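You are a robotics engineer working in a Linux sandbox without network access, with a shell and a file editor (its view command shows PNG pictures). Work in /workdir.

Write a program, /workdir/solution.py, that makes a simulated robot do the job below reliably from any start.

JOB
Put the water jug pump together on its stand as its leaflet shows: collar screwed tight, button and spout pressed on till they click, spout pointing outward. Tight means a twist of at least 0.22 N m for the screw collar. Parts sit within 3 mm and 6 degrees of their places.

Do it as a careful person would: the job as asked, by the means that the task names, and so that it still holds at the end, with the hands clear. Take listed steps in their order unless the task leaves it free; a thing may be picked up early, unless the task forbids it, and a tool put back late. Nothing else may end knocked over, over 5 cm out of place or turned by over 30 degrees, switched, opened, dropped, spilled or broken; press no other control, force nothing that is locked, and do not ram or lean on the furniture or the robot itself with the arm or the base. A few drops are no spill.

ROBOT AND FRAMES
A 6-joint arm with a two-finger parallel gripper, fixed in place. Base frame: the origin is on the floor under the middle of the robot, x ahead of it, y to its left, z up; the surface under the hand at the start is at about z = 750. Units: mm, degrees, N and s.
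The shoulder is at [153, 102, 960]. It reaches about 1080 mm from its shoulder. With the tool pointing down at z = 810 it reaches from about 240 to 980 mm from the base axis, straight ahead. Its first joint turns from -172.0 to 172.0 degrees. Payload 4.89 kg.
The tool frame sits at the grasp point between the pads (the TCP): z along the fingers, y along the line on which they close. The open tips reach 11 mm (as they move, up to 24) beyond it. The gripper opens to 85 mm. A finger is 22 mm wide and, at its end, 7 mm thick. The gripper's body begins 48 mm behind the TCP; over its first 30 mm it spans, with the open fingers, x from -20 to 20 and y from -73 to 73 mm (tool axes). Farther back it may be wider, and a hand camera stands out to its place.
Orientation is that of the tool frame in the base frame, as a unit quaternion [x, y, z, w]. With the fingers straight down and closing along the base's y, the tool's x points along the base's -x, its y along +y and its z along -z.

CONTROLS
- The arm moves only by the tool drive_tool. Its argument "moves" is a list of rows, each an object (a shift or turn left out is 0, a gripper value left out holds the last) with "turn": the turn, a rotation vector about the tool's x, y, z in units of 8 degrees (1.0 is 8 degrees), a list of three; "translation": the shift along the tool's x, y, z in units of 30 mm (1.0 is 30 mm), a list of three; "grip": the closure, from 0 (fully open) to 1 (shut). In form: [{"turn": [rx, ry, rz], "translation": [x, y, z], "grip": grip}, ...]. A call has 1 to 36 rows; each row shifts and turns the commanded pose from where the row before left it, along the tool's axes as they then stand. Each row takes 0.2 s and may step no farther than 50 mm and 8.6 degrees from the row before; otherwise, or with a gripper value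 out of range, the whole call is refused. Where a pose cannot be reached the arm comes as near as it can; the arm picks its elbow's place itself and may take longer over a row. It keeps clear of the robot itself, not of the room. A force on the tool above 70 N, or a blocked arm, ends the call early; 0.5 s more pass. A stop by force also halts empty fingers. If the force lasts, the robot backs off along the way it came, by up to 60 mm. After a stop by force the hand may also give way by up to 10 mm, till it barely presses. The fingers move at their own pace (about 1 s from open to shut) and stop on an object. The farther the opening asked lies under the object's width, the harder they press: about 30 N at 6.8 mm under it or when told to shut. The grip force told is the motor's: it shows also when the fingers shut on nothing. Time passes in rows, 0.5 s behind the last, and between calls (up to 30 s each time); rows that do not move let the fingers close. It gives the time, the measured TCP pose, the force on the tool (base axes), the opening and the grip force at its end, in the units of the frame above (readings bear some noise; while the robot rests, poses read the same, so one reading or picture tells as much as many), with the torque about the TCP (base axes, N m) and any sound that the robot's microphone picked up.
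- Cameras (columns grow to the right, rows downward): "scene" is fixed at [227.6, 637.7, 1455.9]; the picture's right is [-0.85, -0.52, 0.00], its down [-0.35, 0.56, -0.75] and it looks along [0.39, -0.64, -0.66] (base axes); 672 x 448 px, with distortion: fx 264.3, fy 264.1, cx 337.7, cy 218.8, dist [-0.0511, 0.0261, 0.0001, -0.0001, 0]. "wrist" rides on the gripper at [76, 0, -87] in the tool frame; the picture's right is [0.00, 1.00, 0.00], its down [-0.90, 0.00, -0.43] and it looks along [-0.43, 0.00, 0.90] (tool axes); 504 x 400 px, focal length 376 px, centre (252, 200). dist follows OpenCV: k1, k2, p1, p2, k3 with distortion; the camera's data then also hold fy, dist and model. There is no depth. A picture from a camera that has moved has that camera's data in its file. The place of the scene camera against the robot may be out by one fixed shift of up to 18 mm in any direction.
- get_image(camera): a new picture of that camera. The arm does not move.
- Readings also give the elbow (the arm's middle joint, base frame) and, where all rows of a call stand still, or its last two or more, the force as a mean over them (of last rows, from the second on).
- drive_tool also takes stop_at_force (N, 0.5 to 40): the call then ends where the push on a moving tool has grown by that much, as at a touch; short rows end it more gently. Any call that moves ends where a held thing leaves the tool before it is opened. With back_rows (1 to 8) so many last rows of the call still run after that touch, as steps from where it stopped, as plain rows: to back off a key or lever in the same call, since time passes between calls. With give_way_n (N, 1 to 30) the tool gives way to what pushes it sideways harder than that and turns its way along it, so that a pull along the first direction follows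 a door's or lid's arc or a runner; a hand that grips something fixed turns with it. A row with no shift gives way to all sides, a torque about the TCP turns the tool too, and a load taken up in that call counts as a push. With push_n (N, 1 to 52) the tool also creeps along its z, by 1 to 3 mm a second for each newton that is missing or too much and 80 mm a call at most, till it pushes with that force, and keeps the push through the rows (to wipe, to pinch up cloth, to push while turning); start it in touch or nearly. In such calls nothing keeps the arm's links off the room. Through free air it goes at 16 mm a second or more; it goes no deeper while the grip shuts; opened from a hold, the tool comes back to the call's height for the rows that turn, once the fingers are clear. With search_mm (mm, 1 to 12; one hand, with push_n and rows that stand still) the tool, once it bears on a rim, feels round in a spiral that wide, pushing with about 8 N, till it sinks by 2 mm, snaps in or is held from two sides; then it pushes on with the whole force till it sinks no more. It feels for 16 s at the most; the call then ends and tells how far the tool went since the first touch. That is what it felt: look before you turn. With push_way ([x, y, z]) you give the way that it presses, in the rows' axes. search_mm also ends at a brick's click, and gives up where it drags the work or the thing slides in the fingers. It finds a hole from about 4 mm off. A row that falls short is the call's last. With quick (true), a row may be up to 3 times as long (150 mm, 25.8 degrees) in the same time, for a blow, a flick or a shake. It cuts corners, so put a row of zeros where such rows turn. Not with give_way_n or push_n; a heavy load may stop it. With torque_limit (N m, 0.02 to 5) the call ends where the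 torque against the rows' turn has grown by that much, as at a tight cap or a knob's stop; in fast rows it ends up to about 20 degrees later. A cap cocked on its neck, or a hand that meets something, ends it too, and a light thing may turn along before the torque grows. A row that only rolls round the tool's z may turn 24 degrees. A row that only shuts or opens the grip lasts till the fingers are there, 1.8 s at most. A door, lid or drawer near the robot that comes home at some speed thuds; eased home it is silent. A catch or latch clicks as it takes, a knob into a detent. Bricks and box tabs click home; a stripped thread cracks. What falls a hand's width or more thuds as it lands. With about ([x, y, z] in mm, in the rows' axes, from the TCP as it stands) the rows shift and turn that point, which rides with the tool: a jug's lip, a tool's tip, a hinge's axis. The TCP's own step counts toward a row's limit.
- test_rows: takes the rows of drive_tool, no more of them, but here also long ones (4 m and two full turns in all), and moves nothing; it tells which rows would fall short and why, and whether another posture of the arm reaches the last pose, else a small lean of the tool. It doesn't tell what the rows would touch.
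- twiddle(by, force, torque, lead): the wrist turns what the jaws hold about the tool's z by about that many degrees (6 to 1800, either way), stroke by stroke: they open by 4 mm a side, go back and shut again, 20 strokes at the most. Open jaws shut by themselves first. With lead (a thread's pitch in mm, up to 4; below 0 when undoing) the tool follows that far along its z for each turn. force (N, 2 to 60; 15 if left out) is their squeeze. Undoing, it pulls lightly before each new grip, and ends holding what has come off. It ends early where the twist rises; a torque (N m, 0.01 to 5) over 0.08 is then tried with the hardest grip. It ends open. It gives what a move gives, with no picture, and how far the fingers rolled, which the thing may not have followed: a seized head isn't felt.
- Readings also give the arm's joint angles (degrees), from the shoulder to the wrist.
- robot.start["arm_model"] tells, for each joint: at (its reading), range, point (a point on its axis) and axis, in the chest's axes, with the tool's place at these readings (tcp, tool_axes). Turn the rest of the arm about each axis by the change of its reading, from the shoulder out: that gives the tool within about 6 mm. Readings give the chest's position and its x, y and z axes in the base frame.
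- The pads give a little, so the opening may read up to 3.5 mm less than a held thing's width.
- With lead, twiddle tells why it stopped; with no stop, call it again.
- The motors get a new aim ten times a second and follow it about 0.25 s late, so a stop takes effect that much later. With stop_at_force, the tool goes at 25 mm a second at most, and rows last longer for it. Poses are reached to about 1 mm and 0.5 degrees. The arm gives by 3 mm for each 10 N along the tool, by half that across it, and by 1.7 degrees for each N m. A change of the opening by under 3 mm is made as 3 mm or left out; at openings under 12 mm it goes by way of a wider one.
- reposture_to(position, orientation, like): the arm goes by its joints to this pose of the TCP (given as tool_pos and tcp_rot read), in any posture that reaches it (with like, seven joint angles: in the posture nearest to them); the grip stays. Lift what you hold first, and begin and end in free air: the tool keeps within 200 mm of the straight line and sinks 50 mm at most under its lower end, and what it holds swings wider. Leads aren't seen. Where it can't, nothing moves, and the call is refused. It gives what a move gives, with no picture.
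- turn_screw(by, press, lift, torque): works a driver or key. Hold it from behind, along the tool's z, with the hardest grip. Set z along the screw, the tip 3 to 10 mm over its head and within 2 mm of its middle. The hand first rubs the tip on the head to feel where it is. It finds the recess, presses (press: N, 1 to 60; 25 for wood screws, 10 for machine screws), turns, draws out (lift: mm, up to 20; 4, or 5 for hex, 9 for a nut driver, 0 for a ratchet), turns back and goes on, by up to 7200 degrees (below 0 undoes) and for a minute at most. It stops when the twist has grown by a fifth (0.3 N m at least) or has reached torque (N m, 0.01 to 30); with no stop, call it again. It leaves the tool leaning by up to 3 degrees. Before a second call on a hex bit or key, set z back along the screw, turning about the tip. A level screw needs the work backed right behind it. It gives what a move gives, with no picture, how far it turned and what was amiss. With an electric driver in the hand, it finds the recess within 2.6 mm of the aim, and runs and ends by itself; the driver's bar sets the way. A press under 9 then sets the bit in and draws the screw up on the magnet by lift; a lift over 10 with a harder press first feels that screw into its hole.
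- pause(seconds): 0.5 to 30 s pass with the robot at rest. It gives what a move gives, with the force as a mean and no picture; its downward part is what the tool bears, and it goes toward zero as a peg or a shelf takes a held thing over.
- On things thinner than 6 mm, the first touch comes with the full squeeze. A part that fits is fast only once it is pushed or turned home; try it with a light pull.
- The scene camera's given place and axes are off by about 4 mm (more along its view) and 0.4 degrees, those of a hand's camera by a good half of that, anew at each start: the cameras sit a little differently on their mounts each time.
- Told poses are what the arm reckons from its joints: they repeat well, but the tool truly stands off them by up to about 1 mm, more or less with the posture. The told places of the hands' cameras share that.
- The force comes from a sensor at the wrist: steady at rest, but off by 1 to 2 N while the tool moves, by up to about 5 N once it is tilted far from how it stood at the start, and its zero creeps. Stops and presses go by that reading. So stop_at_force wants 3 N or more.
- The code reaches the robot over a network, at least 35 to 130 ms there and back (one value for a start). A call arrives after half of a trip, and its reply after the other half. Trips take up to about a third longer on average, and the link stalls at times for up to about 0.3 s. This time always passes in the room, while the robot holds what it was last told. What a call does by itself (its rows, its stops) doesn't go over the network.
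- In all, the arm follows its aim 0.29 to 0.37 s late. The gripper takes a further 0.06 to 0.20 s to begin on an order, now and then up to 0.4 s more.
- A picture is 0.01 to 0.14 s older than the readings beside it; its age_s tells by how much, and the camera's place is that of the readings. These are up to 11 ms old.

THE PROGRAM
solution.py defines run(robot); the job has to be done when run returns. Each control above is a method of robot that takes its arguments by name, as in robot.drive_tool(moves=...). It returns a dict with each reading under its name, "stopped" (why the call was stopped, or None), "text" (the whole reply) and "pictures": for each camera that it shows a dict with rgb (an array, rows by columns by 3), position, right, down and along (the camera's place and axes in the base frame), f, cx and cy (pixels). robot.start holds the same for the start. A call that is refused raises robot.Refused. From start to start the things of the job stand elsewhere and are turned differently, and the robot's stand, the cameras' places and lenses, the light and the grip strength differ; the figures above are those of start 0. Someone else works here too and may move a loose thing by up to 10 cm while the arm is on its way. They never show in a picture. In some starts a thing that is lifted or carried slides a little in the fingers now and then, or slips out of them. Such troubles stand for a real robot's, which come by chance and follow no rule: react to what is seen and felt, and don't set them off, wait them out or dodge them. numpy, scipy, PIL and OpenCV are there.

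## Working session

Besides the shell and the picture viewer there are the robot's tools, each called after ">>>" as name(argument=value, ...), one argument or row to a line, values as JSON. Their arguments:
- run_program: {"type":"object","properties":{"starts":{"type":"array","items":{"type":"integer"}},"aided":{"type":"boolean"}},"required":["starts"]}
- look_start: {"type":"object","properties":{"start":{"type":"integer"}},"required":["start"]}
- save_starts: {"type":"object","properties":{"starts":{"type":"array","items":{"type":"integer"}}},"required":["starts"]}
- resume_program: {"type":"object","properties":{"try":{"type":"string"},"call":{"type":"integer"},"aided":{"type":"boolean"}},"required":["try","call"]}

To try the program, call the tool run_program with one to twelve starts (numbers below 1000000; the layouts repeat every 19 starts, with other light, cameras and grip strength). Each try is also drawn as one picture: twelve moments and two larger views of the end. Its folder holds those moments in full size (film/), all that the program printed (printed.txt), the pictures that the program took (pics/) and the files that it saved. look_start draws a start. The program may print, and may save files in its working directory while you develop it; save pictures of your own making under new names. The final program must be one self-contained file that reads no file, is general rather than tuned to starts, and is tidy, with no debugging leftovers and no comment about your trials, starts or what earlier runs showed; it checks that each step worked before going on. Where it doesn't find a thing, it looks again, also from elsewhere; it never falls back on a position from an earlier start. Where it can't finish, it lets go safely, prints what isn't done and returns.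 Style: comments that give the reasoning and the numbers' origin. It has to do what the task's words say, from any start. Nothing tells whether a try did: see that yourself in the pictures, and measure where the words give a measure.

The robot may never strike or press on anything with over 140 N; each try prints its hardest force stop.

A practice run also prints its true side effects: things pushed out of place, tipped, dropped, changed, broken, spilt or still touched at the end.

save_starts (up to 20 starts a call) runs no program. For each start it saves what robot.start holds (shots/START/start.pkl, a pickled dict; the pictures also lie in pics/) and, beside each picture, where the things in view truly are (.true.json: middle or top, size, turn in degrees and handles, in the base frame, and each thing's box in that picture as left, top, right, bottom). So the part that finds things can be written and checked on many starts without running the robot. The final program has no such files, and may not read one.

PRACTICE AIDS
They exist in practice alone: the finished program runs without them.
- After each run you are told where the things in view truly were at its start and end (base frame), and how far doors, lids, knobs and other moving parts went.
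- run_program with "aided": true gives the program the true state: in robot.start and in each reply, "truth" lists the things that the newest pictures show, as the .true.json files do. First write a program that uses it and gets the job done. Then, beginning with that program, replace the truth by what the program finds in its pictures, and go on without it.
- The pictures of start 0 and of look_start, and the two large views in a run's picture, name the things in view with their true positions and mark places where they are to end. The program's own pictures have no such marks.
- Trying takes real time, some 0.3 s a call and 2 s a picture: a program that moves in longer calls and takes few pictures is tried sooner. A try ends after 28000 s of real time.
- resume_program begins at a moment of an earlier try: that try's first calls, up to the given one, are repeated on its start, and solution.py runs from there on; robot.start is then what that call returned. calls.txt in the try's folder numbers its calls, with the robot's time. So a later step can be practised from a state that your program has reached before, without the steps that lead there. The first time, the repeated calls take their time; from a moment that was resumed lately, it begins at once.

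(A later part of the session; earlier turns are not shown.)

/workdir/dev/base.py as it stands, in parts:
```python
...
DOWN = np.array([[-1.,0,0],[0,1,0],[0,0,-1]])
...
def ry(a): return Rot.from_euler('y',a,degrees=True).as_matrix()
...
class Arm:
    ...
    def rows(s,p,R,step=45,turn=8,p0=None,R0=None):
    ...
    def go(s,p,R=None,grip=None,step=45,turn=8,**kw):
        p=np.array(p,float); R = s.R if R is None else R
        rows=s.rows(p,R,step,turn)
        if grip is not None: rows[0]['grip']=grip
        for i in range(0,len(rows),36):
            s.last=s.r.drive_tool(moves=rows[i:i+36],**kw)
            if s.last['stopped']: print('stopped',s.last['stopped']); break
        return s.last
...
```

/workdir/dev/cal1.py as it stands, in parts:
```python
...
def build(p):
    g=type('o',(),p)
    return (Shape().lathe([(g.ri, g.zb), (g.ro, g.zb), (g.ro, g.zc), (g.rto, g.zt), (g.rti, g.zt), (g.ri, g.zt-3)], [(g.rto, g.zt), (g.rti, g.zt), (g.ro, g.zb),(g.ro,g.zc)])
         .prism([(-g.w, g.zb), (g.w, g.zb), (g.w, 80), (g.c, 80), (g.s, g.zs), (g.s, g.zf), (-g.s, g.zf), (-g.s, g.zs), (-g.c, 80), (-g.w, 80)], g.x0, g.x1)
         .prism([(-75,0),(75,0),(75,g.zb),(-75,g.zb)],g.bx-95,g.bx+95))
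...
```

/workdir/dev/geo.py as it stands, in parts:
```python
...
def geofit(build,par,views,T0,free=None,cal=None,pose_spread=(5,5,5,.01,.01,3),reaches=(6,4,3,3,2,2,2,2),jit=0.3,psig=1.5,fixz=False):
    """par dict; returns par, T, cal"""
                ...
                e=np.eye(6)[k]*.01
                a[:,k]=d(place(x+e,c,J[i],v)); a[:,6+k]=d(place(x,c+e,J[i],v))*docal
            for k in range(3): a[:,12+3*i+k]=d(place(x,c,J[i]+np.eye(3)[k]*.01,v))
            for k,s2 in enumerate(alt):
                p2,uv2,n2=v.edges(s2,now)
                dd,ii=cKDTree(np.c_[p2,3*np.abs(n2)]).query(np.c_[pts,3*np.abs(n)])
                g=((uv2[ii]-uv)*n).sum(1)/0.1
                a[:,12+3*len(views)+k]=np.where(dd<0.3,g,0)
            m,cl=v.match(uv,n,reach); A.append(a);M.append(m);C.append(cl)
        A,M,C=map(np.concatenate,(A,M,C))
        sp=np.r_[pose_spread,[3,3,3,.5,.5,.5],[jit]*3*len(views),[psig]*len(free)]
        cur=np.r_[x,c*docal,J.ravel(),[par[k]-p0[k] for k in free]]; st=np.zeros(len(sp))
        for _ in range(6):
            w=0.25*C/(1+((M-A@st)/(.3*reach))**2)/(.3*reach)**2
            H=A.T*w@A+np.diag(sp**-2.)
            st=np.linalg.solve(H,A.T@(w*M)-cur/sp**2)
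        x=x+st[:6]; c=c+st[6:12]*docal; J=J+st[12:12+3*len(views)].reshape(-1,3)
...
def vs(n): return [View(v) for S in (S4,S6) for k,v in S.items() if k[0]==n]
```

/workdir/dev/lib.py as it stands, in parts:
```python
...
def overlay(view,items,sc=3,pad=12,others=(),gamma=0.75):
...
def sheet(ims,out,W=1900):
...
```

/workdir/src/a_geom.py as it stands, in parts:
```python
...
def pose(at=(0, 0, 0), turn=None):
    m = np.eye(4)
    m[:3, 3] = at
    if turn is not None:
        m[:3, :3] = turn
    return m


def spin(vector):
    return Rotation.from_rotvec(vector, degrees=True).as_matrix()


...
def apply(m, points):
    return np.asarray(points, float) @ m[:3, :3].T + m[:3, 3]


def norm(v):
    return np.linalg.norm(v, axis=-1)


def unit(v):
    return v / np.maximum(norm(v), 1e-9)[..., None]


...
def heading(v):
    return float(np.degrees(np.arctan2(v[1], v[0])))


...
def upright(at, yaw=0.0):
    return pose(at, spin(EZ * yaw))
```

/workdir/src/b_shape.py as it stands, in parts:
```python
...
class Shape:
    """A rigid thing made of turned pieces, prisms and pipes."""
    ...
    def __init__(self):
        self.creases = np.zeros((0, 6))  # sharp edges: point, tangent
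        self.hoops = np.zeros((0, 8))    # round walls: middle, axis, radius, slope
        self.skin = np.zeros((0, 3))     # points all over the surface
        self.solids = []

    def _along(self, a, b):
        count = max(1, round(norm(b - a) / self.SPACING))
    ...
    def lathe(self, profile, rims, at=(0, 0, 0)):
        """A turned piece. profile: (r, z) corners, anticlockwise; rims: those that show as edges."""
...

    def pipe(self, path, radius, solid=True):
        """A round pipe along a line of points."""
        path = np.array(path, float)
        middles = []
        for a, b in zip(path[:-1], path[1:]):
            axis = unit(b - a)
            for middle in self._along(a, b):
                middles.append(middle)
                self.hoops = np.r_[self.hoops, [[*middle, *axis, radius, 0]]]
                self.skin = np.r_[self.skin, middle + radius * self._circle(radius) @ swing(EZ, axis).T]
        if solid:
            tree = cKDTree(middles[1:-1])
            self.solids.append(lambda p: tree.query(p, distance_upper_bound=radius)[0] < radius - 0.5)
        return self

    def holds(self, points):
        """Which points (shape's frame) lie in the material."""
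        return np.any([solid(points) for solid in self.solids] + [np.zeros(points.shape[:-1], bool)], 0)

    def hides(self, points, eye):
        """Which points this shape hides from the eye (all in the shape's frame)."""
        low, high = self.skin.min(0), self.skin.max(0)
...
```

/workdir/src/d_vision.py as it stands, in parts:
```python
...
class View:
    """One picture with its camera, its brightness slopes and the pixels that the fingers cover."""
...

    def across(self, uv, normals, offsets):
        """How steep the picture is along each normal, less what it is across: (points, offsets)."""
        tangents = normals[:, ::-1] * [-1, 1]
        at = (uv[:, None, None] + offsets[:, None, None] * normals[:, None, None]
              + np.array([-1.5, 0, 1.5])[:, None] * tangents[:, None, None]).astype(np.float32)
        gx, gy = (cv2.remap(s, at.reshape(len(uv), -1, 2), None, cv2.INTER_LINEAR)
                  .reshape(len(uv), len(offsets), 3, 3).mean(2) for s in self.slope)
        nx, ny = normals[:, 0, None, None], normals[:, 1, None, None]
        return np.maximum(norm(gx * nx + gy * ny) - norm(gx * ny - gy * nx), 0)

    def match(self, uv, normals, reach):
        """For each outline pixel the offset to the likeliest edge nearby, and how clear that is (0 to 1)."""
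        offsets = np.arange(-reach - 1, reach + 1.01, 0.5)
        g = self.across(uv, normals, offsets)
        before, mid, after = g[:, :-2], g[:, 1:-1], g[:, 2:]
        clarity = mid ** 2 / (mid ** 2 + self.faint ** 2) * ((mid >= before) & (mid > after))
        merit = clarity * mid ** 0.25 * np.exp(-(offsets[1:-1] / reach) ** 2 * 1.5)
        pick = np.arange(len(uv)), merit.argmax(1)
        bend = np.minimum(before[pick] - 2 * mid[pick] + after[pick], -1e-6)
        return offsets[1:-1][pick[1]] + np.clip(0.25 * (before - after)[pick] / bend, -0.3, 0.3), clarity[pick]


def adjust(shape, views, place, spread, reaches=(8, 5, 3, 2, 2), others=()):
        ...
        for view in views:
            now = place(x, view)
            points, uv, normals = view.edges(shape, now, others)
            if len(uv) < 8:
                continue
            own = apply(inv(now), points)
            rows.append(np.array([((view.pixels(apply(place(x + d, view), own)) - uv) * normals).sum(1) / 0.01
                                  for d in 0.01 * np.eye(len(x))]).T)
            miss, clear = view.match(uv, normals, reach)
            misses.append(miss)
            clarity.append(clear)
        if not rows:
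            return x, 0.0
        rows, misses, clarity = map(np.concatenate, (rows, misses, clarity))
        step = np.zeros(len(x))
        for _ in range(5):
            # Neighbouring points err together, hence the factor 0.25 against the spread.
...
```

View /workdir/pics/a.png

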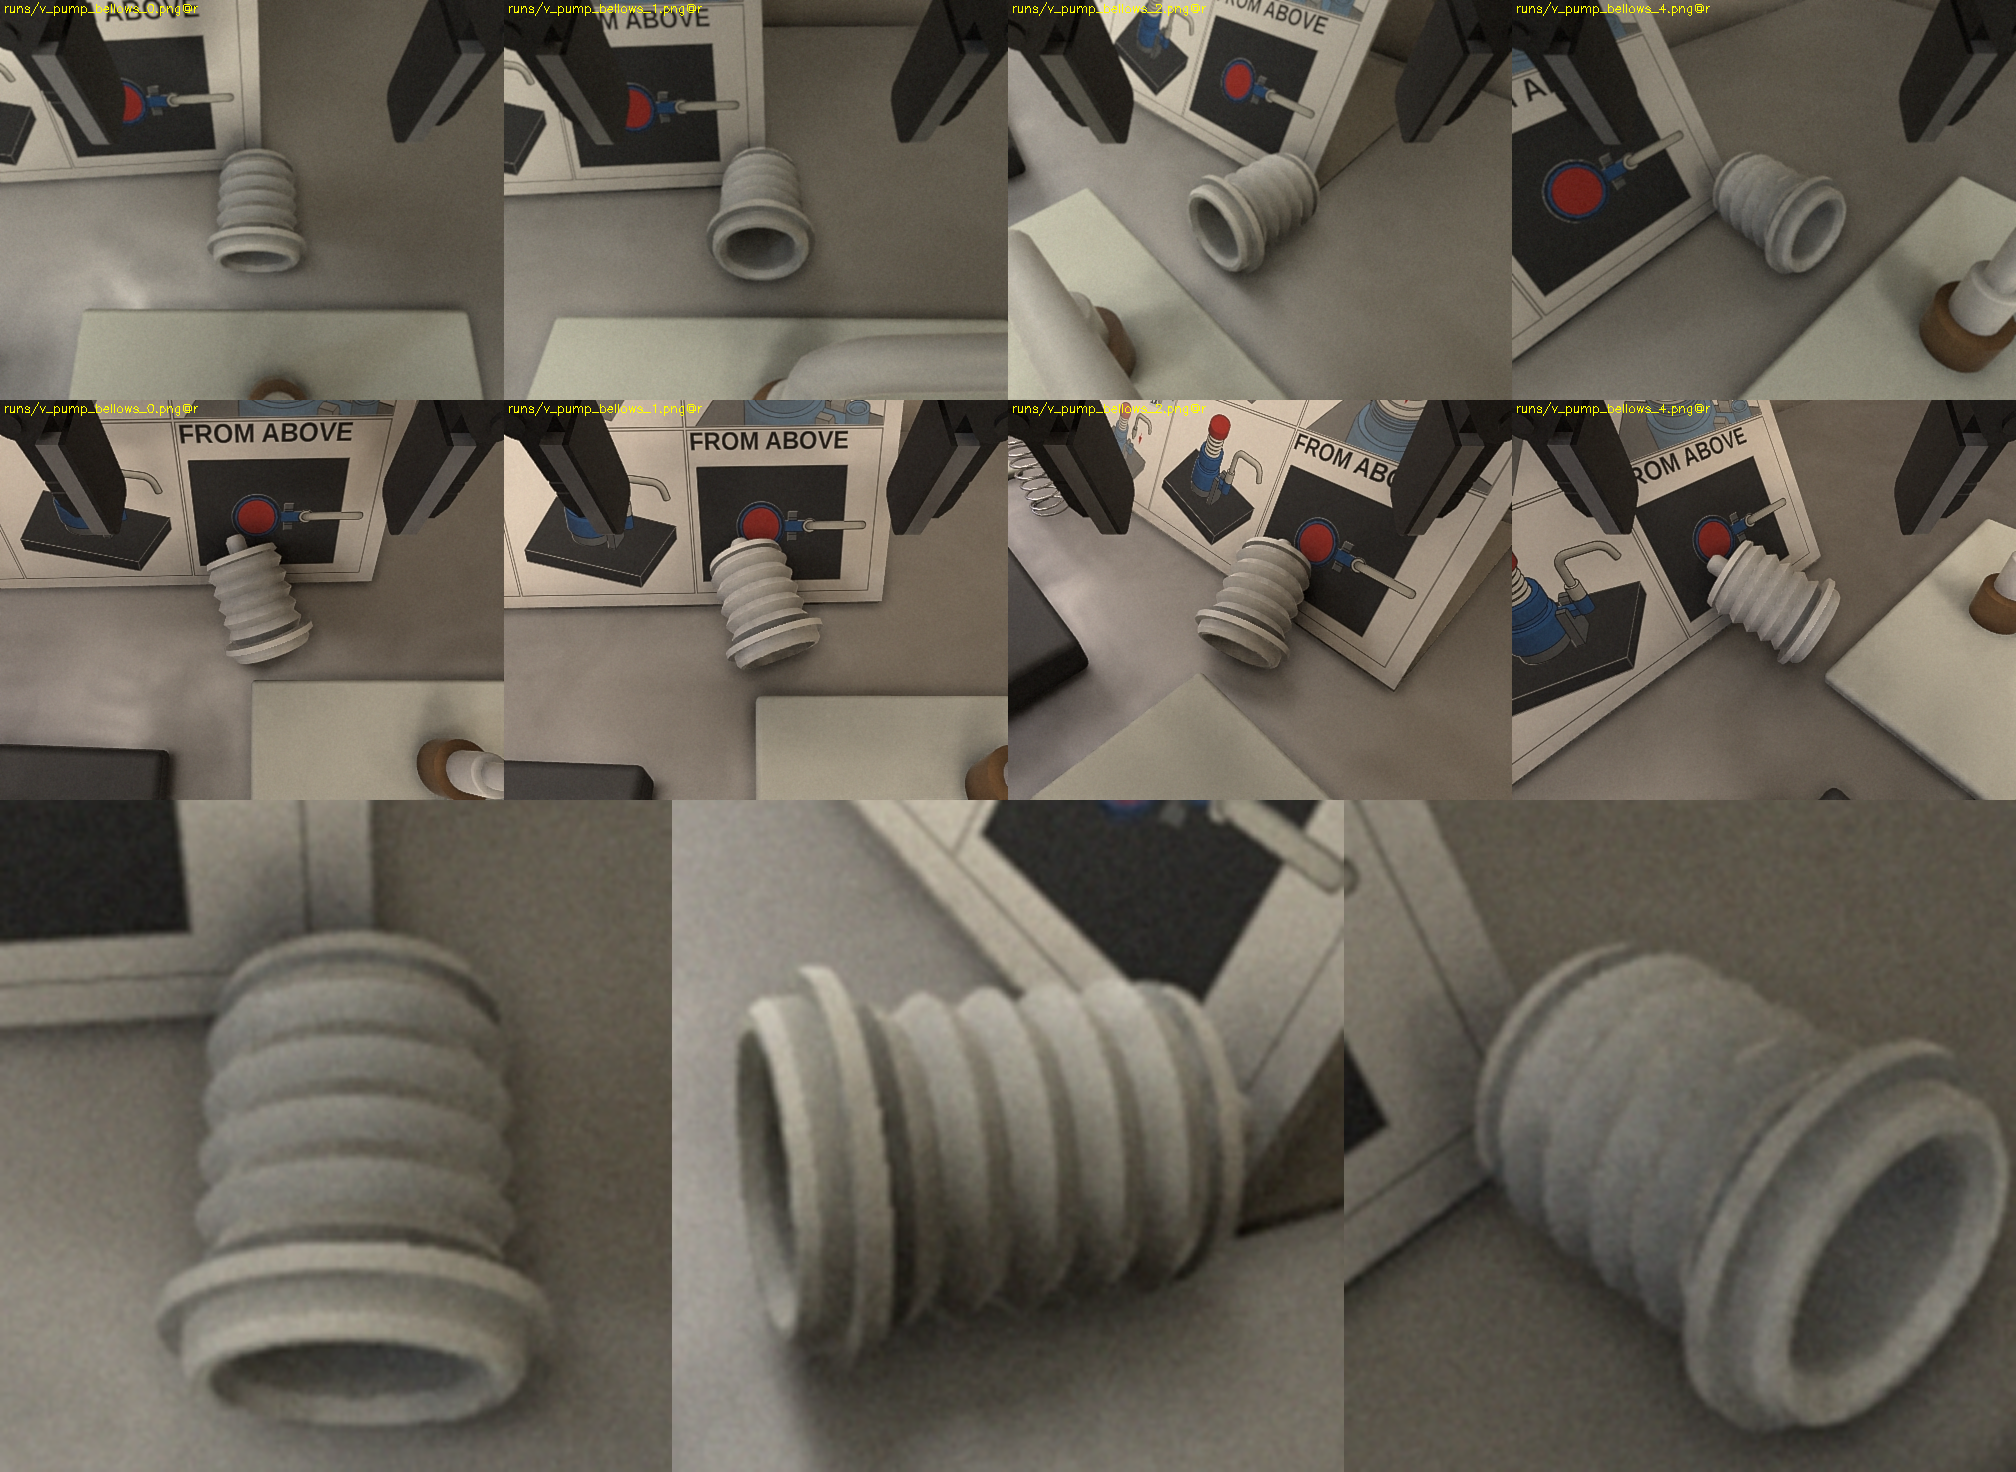

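```bash
cd /workdir; cat > dev/cal3.py <<'E'
exec(open('/workdir/dev/geo.py').read())
c=[0.79,1.1,0.88,-0.23,-0.08,-0.26]
def G(p): return type('o',(),p)
ims=[]
def do(n,build,par,T0,show,V=None,cal=c,sc=3,**k):
    print('==',n); V=V or vs(n)
    par,T,_,J=geofit(build,par,V,T0,cal=cal,**k)
    ims.extend(overlay(V[i],[(build(par),T)],sc=sc) for i in show); return par
def bell(p):
    g=G(p); zs=[g.z0+g.dz*i for i in range(5)]
    return Shape().lathe([(g.ri, 0), (g.rb,0),(g.rp,2),(g.rp,g.f0),(g.rf, g.f0), (g.rf, g.f1), (g.rv, g.f1)] + [q for z in zs for q in ((g.rr, z),(g.rv, z+g.dz/2))]
                        + [(g.rv,g.zu),(g.rt,g.zu),(g.rt, g.zt), (g.rs, g.zt), (g.rs, 64), (0, 64), (0, 48), (15.5, 48),(15.5,3)],
                        [(g.ri,0),(g.rb,0),(g.rf, g.f0), (g.rf, g.f1), (g.rt, g.zt),(g.rt,g.zu), (g.rs2, 64)] + [(g.rr, z) for z in zs])
par=dict(ri=17,rb=20.5,rp=22,rf=24.7,f0=5,f1=8,rv=17,rr=20.3,z0=12.3,dz=8.1,rt=19,zu=51,zt=54,rs=4.9,rs2=4.2)
par=do('pump bellows',bell,par,upright((483,-38,750.5)),(1,4))
for s,cen,tilt in ((18,(757,-66,782),68),(9,(909,-255,772),96)):
    V=[View(v) for v in pickle.load(open(f'runs/007_start{s}/views.pkl','rb')).values()]
    sh=bell(par)
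    best=max((fit(sh,V,pose(cen,spin(EZ*y)@spin(EY*tilt))@pose((0,0,-32))) for y in range(-30,45,15)),key=lambda r:r[1]); print(best[1])
    do('b',bell,par,best[0],(0,3),V=V,cal=None,pose_spread=(5,5,5,5,5,.01))
def spout(p):
    g=G(p)
    s=np.radians(g.sl)
    a=np.linspace(np.pi,np.pi/2+s,5); b=np.linspace(np.pi/2+s,np.radians(g.ae*5),5)
    path=[(0,0,33)]+[(g.r1+g.r1*np.cos(t),0,g.h-g.r1+g.r1*np.sin(t)) for t in a]+[(g.x2+g.r2*np.cos(t),0,g.h+(g.x2-g.r1)*np.tan(s)-g.r2+g.r2*np.sin(t)) for t in b]
    e=np.array(path[-1])+g.le*np.array([np.sin(b[-1]),0,-np.cos(b[-1])])
    path.append(e); spout.path=np.array(path)
    return Shape().lathe([(0,15),(g.rs,15),(g.rs,g.zs),(0,g.zs)],[(g.rs,15),(g.rs,g.zs)]).pipe(path,g.r)
do('pump spout',spout,dict(r1=14,h=79,sl=4,x2=54,r2=13,ae=3.3,le=14,rs=9.2,zs=35,r=5.25),pose((713.7,-172,763.3),spin(EZ*-92.5)@spin(EY*2)),(2,5),pose_spread=(5,5,.5,2,2,3),psig=3,reaches=(8,6,4,3,3,2,2,2,2))
print(spout.path)
sheet(ims,'pics/a.png',2000)
E
time python3 dev/cal3.py
```

```text
== pump bellows
share 0.63 cal [ 0.79  1.1   0.88 -0.23 -0.08 -0.26]  jit rms [0.34 0.11 0.35]
ri=17.00(1.50) rb=20.89(0.17) rp=22.00(1.50) rf=24.86(0.15) f0=5.32(0.20) f1=8.20(0.19) rv=17.87(0.29) rr=20.78(0.04) z0=13.79(0.15) dz=7.63(0.08) rt=18.77(0.08) zu=53.85(0.14) zt=53.89(0.14) rs=4.97(0.10) rs2=3.62(0.11)
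pose [482.64 -37.5  750.75] -0.0019924904338897193 0.0014555699206944357
0.3927085634469169
== b
share 0.7 cal [ 0.66  1.07  9.92  0.36  0.13 -0.04] [0.98 1.01 0.75 0.26 0.31 0.31] jit rms [0.13 0.15 0.15]
ri=17.51(0.71) rb=18.25(0.21) rp=20.03(0.17) rf=23.00(0.14) f0=5.76(0.07) f1=8.71(0.07) rv=16.62(0.12) rr=19.28(0.09) z0=12.42(0.09) dz=7.66(0.04) rt=17.15(0.15) zu=51.02(0.17) zt=54.84(0.26) rs=4.63(0.24) rs2=3.76(0.85)
pose [730.95 -76.07 771.94] 30.651636454961 68.36827631074709
0.2979233377993679
== b
share 0.47 cal [ 1.33  1.65  6.17 -0.32  0.22  0.21] [1.09 1.19 0.83 0.33 0.34 0.34] jit rms [0.07 0.03 0.06]
ri=14.15(0.13) rb=21.80(0.27) rp=20.72(0.16) rf=24.00(0.11) f0=6.72(0.10) f1=8.03(0.17) rv=17.55(0.35) rr=19.98(0.08) z0=13.06(0.14) dz=6.81(0.07) rt=18.63(0.13) zu=47.75(0.21) zt=50.14(0.22) rs=5.12(0.87) rs2=4.11(0.48)
pose [ 879.7  -254.38  774.63] -179.4287200976882 95.44205102188616
== pump spout
share 0.76 cal [ 0.79  1.1   0.88 -0.23 -0.08 -0.26]  jit rms [0.15 0.13 0.11]
r1=16.02(0.42) h=79.85(0.21) sl=7.17(0.32) x2=52.40(0.35) r2=15.21(0.54) ae=3.48(0.22) le=14.00(3.00) rs=9.21(0.05) zs=34.56(0.19) r=5.27(0.02)
pose [ 713.7  -171.7   763.31] -92.64430055981825 2.292577934980613
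[[ 0.    0.   33.  ]
 [ 0.    0.   63.82]
 [ 1.04  0.   69.49]
 [ 4.01  0.   74.42]
 [ 8.53  0.   77.99]
 [14.03  0.   79.72]
 [50.5   0.   84.3 ]
 [55.76  0.   84.05]
 [60.62  0.   82.01]
 [64.49  0.   78.44]
 [66.91  0.   73.77]
 [71.1   0.   60.41]]
real	0m6.585s
user	0m10.089s
sys	0m0.116s
```

View /workdir/pics/a.png

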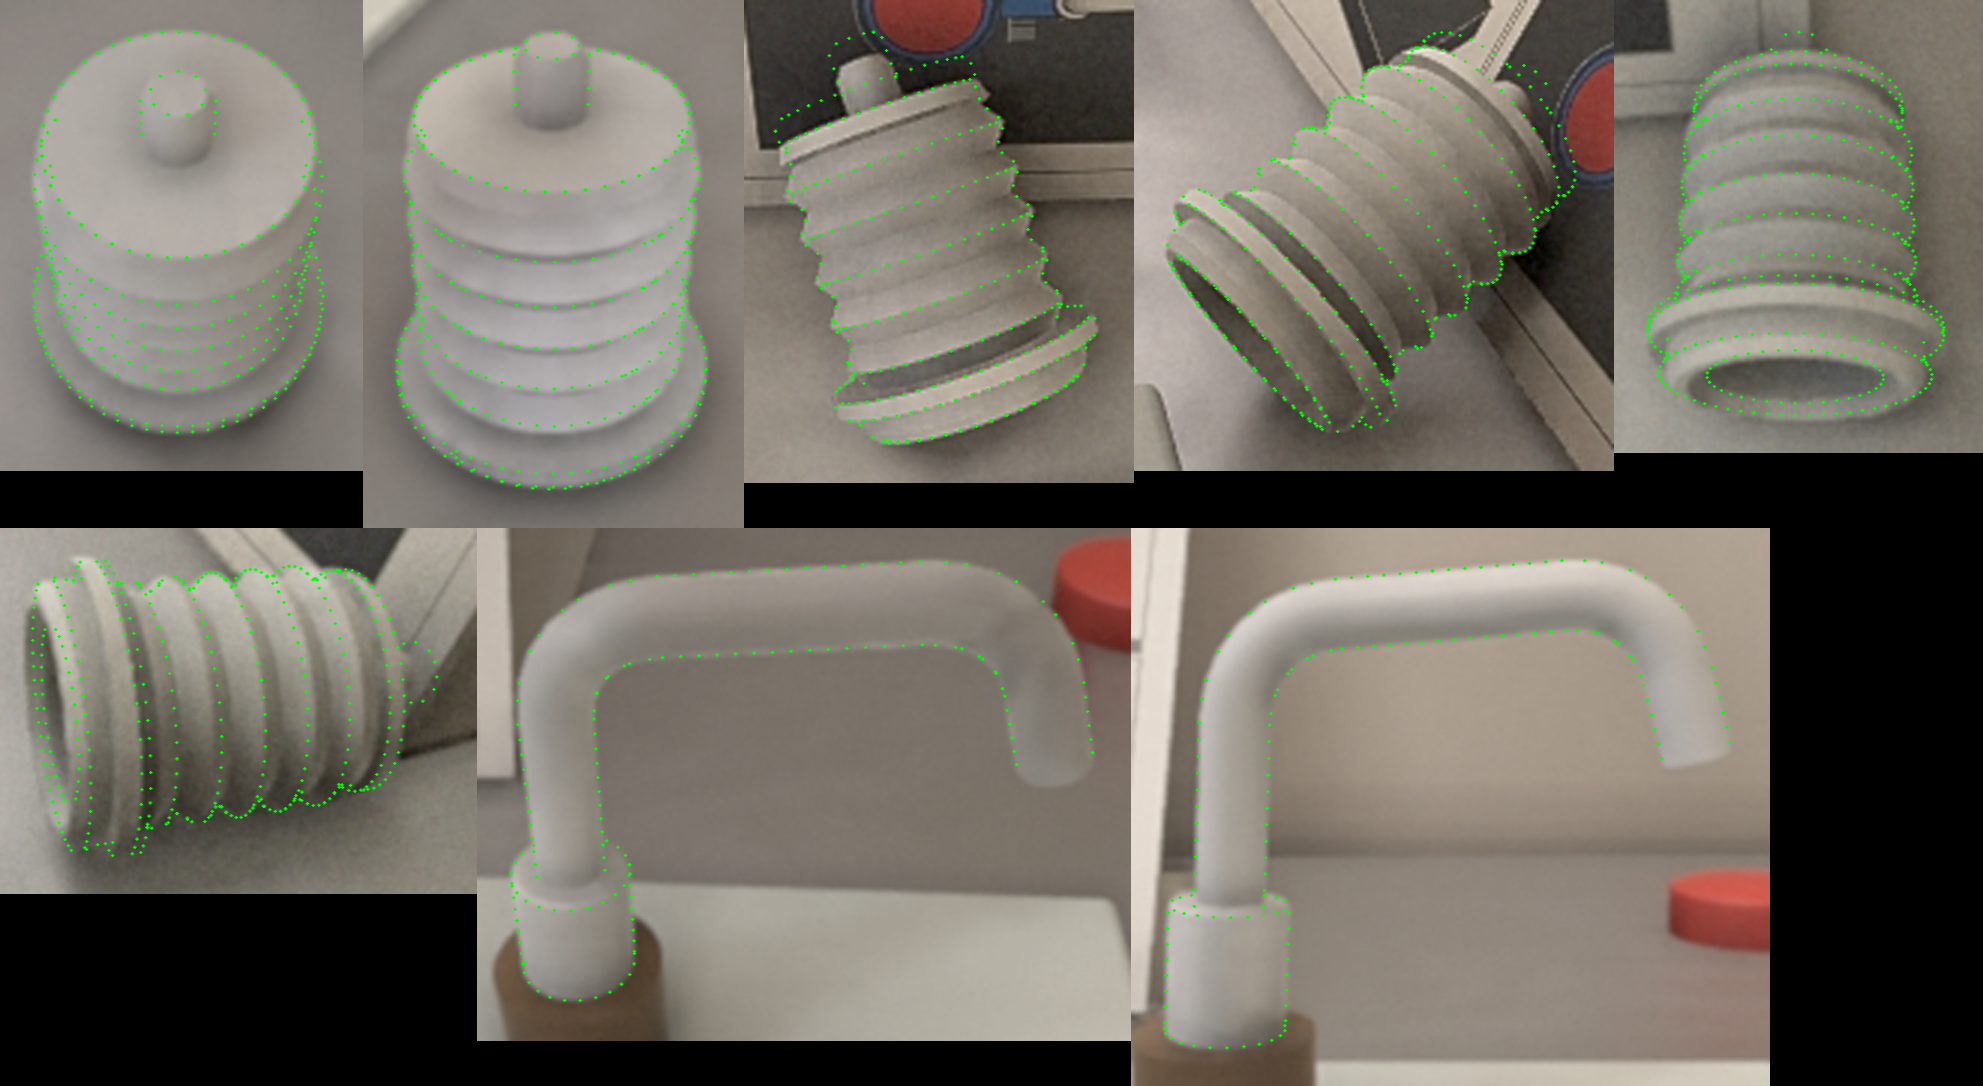

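```bash
cd /workdir; python3 - <<'E'
s=open('dev/cal3.py').read()
a=s.index("par=dict(ri=17")
s=s[:a]+'''
par=dict(ri=17.5,rb=19.6,rp=21.5,rf=24.7,f0=6,f1=9,rv=17.8,rr=20.6,z0=13.2,dz=8.1,rt=18.7,zu=52,zt=54,rs=4.9,rs2=4.0)
for s,cen,tilt in ((18,(757,-66,782),68),(9,(909,-255,772),96)):
    V=[View(v) for v in pickle.load(open(f'runs/007_start{s}/views.pkl','rb')).values()]
    sh=bell(par)
    best=max((fit(sh,V,pose(np.add(cen,(dx,0,0)),spin(EZ*y)@spin(EY*tilt))@pose((0,0,-32))) for y in range(-30,45,15) for dx in (-4,0,4)),key=lambda r:r[1]); print(best[1],apply(best[0],[0,0,32]))
    do('b',bell,par,best[0],(0,3),V=V,cal=np.zeros(6),pose_spread=(5,5,5,5,5,.01),jit=1,reaches=(4,3,3,2,2,2))
def spring(p,hand=1):
    g=G(p); n=np.arange(0,g.n+.01,1/24)
    z=np.interp(n,[0,g.e,g.n-g.e,g.n],[0.8,g.ze,65-g.ze,64.2])
    return Shape().pipe(np.c_[g.r*np.cos(2*np.pi*n),hand*g.r*np.sin(2*np.pi*n),z],g.w,solid=False)
V=vs('pump spring')
for v in V: v.camera=v.told@pose(c[:3],spin(c[3:]))
res=[]
for hand in (1,-1):
  for n,e,ze in ((8.5,.75,2),(9,1,2.4),(8,.5,2)):
    p=dict(n=n,e=e,ze=ze,r=14,w=.8); sh=spring(p,hand)
    best=max((fit(sh,[V[2],V[3],V[5]],upright((895,406,750.5),y),spread=(1,1,1,.01,.01,15),reaches=(4,3,2)) for y in range(0,360,30)),key=lambda r:r[1]); print(hand,p,best[1],heading(best[0][:3,0])); res.append((best[1],hand,p,best[0]))
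_,hand,p,T=max(res,key=lambda r:r[0])
do('pump spring',lambda p:spring(p,hand),p,T,(1,2,3,5),free=['e','ze','r','w'],reaches=(2,2,2,2),sc=4,pose_spread=(5,5,5,.01,.01,15))
sheet(ims,'pics/a.png',2000)
'''
open('dev/cal3.py','w').write(s)
E
time python3 dev/cal3.py
```

```text
0.46869494999655875 [757.94 -67.1  782.89]
== b
share 0.76 cal [0. 0. 0. 0. 0. 0.]  jit rms [0.69 0.54 0.22]
ri=18.92(0.23) rb=19.09(0.22) rp=21.20(0.17) rf=24.23(0.14) f0=6.09(0.07) f1=9.22(0.07) rv=17.52(0.16) rr=20.49(0.15) z0=13.10(0.08) dz=8.14(0.04) rt=19.00(0.12) zu=50.85(0.13) zt=53.66(0.14) rs=4.96(0.21) rs2=3.30(1.04)
pose [730.08 -77.26 770.86] 15.854679020584902 68.19782897981389
0.3498451110288883 [ 906.04 -256.99  770.87]
== b
share 0.43 cal [0. 0. 0. 0. 0. 0.]  jit rms [0.48 0.9  0.45]
ri=19.06(0.16) rb=19.38(0.16) rp=21.39(0.18) rf=24.78(0.13) f0=6.59(0.11) f1=9.78(0.12) rv=17.24(0.40) rr=20.73(0.11) z0=15.46(0.14) dz=7.17(0.08) rt=19.24(0.15) zu=51.69(0.25) zt=54.21(0.26) rs=4.90(1.50) rs2=4.32(0.64)
pose [ 873.53 -256.25  773.31] -179.07479891789612 94.72015417213797
1 {'n': 8.5, 'e': 0.75, 'ze': 2, 'r': 14, 'w': 0.8} 0.5386555879700159 -109.57677836340342
1 {'n': 9, 'e': 1, 'ze': 2.4, 'r': 14, 'w': 0.8} 0.5272360170368439 161.21814466897033
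1 {'n': 8, 'e': 0.5, 'ze': 2, 'r': 14, 'w': 0.8} 0.5509149228699142 -17.625191987802232
-1 {'n': 8.5, 'e': 0.75, 'ze': 2, 'r': 14, 'w': 0.8} 0.4073717039806057 -157.50765435489794
-1 {'n': 9, 'e': 1, 'ze': 2.4, 'r': 14, 'w': 0.8} 0.4194345488279099 -63.588767062601505
-1 {'n': 8, 'e': 0.5, 'ze': 2, 'r': 14, 'w': 0.8} 0.3980822143405831 93.5867987279053
== pump spring
share 0.59 cal [ 0.79  1.1   0.88 -0.23 -0.08 -0.26]  jit rms [0.19 0.18 0.06]
e=0.58(0.03) ze=2.29(0.07) r=13.72(0.03) w=0.66(0.02)
pose [895.3 406.  750.7] -12.391936285190894 0.0011165094339133208
real	0m7.138s
user	0m8.862s
sys	0m0.112s
```

View /workdir/pics/a.png

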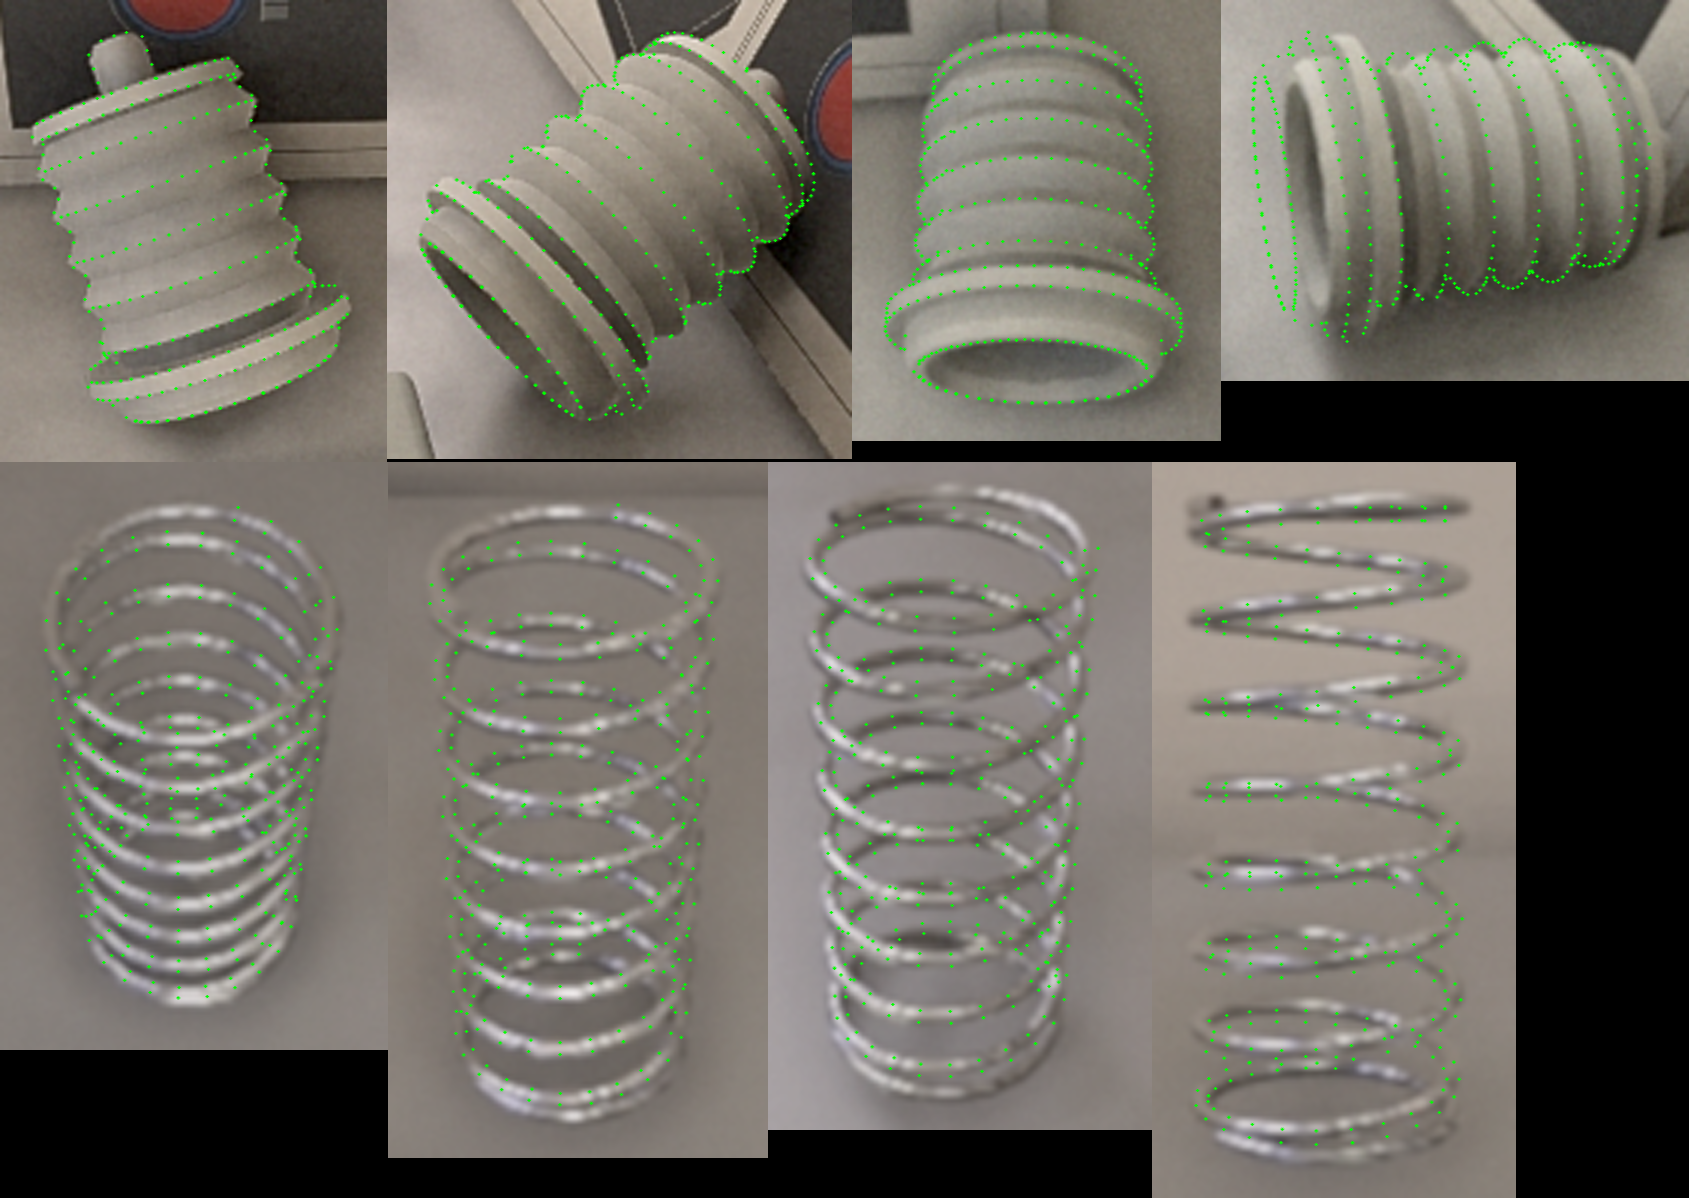

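```bash
cd /workdir; python3 - <<'E'
s=open('src/b_shape.py').read()
s=s.replace('''    def pipe(self, path, radius, solid=True):''','''    def pipe(self, path, radius):''')
s=s.replace('''        if solid:
            tree = cKDTree(middles[1:-1])
            self.solids.append(lambda p: tree.query(p, distance_upper_bound=radius)[0] < radius - 0.5)
        return self
''','''        tree = cKDTree(middles[1:-1])
        self.solids.append(lambda p: tree.query(p, distance_upper_bound=radius)[0] < radius - 0.5)
        return self

    def wire(self, path):
        """A wire: so thin that it shows as one line and hides nothing."""
        self.creases = np.c_[path, unit(np.gradient(path, axis=0))]
        self.skin, self.thin = path, True
        return self
''')
s=s.replace("        self.solids = []\n","        self.solids = []\n        self.thin = False\n")
open('src/b_shape.py','w').write(s)
s=open('src/d_vision.py').read()
a=s.index("    def across"); b=s.index("        before, mid, after")
s=s[:a]+'''    def across(self, uv, normals, offsets, thin):
        """How much of an edge (thin: of a line) lies at each offset along each normal."""
        nx, ny = normals[:, 0, None, None], normals[:, 1, None, None]

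        def slopes(shifts):
            at = (uv[:, None, None] + shifts[:, None, None] * normals[:, None, None]
                  + np.array([-1.5, 0, 1.5])[:, None] * (normals[:, ::-1] * [-1, 1])[:, None, None])
            at = at.astype(np.float32).reshape(len(uv), -1, 2)
            return np.array([cv2.remap(s, at, None, cv2.INTER_LINEAR).reshape(len(uv), -1, 3, 3).mean(2)
                             for s in self.slope])
        gx, gy = (slopes(offsets - 1.5) - slopes(offsets + 1.5)) / 2 if thin else slopes(offsets)
        return np.maximum(norm(gx * nx + gy * ny) - norm(gx * ny - gy * nx), 0)

    def match(self, uv, normals, reach, thin):
        """For each outline pixel the offset to the likeliest edge nearby, and how clear that is (0 to 1)."""
        offsets = np.arange(-reach - 1, reach + 1.01, 0.5)
        g = self.across(uv, normals, offsets, thin)
'''+s[b:]
s=s.replace("view.match(uv, normals, reach)","view.match(uv, normals, reach, shape.thin)")
open('src/d_vision.py','w').write(s)
s=open('dev/geo.py').read().replace("v.match(uv,n,reach)","v.match(uv,n,reach,sh.thin)"); open('dev/geo.py','w').write(s)
s=open('dev/cal3.py').read()
a=s.index("def bell")
s=s[:a]+'''
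def spring(p):
    g=G(p); n=np.arange(g.a,g.n+.01,1/32)
    z=np.interp(n,[0,.5,1,1.5,7.5,8,8.5,9],[g.z0,g.z1,g.z2,g.z3,g.z4,g.z5,g.z6,g.z7])
    return Shape().wire(np.c_[g.r*np.cos(2*np.pi*n),g.r*np.sin(2*np.pi*n),z])
V=vs('pump spring')
for v in V: v.camera=v.told@pose(c[:3],spin(c[3:]))
res=[]
for y in range(90,210,20):
    p=dict(a=0,n=9,r=13.9,z0=.8,z1=1.2,z2=2.5,z3=6.3,z4=58.7,z5=62.5,z6=63.8,z7=64.2)
    print(y)
    p,T,_,_=geofit(spring,p,V,upright((895.3,406,750.6),y),cal=c,free=['r']+['z%d'%i for i in range(8)],pose_spread=(.5,.5,.3,.01,.01,.01),reaches=(5,4,3,3,2,2,2))
    if y==130: ims=[overlay(V[i],[(spring(p),T)],sc=4) for i in (1,2,3,5)]
sheet(ims,'pics/a.png',2000)
'''
open('dev/cal4.py','w').write(s)
E
python3 dev/cal4.py
```

```text
90
share 0.58 cal [ 0.79  1.1   0.88 -0.23 -0.08 -0.26]  jit rms [0.23 0.07 0.12]
r=14.35(0.03) z0=1.30(0.47) z1=0.77(0.42) z2=1.98(0.38) z3=5.99(0.32) z4=57.86(0.30) z5=63.22(0.33) z6=63.54(0.33) z7=63.65(0.35)
pose [895.43 405.99 750.53] 90.00000552972499 0.000277958795803009
110
share 0.62 cal [ 0.79  1.1   0.88 -0.23 -0.08 -0.26]  jit rms [0.13 0.13 0.09]
r=13.59(0.03) z0=0.73(0.44) z1=2.75(0.40) z2=1.63(0.38) z3=5.46(0.32) z4=57.40(0.30) z5=62.31(0.32) z6=64.06(0.33) z7=64.21(0.37)
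pose [895.24 406.   750.54] 110.00000601882653 0.0007065466470656291
130
share 0.63 cal [ 0.79  1.1   0.88 -0.23 -0.08 -0.26]  jit rms [0.16 0.11 0.09]
r=13.59(0.03) z0=0.63(0.39) z1=0.13(0.38) z2=2.20(0.37) z3=5.93(0.32) z4=57.95(0.30) z5=62.82(0.32) z6=64.04(0.32) z7=64.41(0.35)
pose [895.24 406.04 750.53] 130.0000029835461 0.00028975232235813145
150
share 0.64 cal [ 0.79  1.1   0.88 -0.23 -0.08 -0.26]  jit rms [0.15 0.16 0.07]
r=13.58(0.03) z0=0.45(0.39) z1=0.37(0.38) z2=2.41(0.38) z3=6.09(0.32) z4=58.39(0.30) z5=62.94(0.31) z6=63.99(0.32) z7=64.48(0.34)
pose [895.27 406.05 750.56] 150.00000511275425 0.00010144349763702439
170
share 0.64 cal [ 0.79  1.1   0.88 -0.23 -0.08 -0.26]  jit rms [0.17 0.17 0.07]
r=13.58(0.03) z0=0.67(0.41) z1=0.49(0.38) z2=2.27(0.37) z3=6.54(0.32) z4=58.87(0.30) z5=63.25(0.31) z6=64.14(0.31) z7=62.98(0.34)
pose [895.3  406.03 750.57] 170.000006927447 0.0004156812386071424
190
share 0.64 cal [ 0.79  1.1   0.88 -0.23 -0.08 -0.26]  jit rms [0.17 0.17 0.07]
r=13.61(0.03) z0=-0.67(0.41) z1=0.84(0.38) z2=2.47(0.36) z3=7.02(0.32) z4=59.32(0.30) z5=63.64(0.31) z6=63.95(0.31) z7=63.06(0.34)
pose [895.31 406.02 750.59] -169.99999893829124 0.00028962690042237763
```

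View /workdir/pics/a.png

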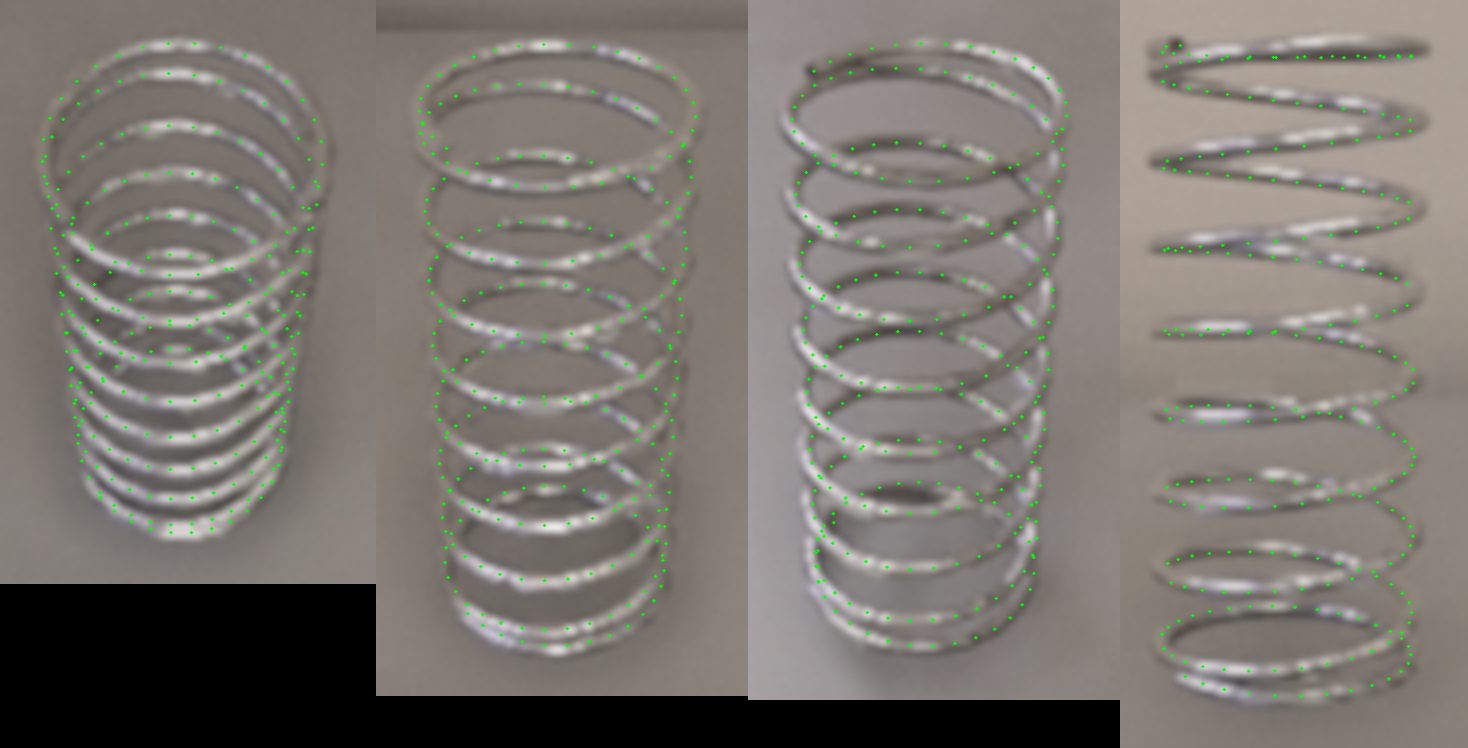

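```bash
cd /workdir; cat > dev/p1.py <<'E'
def run(robot):
    a=Arm(robot)
    def rep(tag,p): print(tag,(a.p-p).round(1),a.last['tcp_rot'],a.last['wrist_force'],a.last['clock'])
    for p in ([500,-100,950],[600,200,900],[450,100,870]):
        p=np.array(p,float)
        a.go(p,DOWN); rep('go',p)
        a.last=robot.pause(seconds=1); rep('pause',p)
        a.last=robot.drive_tool(moves=[{}]); rep('zero',p)
        for i in range(3): a.go(p,DOWN); rep('again',p)
        for i in range(3): p=p+[0,0,-5]; a.go(p,DOWN); rep('down5',p)
        p=p+[0,0,-15]; a.go(p,DOWN,step=2); rep('slow',p)
        p=p+[0,0,-15]; a.go(p,DOWN,stop_at_force=4); rep('guard',p)
    print(a.last['text'])
    r=robot.test_rows(moves=a.rows(np.array([1100,0,800.]),DOWN,step=200)); print(r)
    r=robot.test_rows(moves=a.rows(np.array([600,0,800.]),DOWN,step=200)); print(r)
    r=robot.test_rows(moves=a.rows(np.array([440,-38,821.]),ry(-54)@DOWN,step=200,turn=30)); print(r)
    # touch the stand's slab with the shut fingers
    for g in (1,0.74,0.4,0):
        a.go([640,10,830],DOWN,grip=g); a.last=robot.drive_tool(moves=[{'grip':g}])
        a.go([640,10,805],DOWN)
        a.go([640,10,770],DOWN,step=1,stop_at_force=4); print(a.last['text'] if g==1 else (a.p,a.last['wrist_force'],a.last['finger_gap']))
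    a.go([640,10,900],DOWN)
    r=robot.get_image(camera='scene')
E
cat dev/base.py dev/p1.py > solution.py
```

```text
(no output)
```

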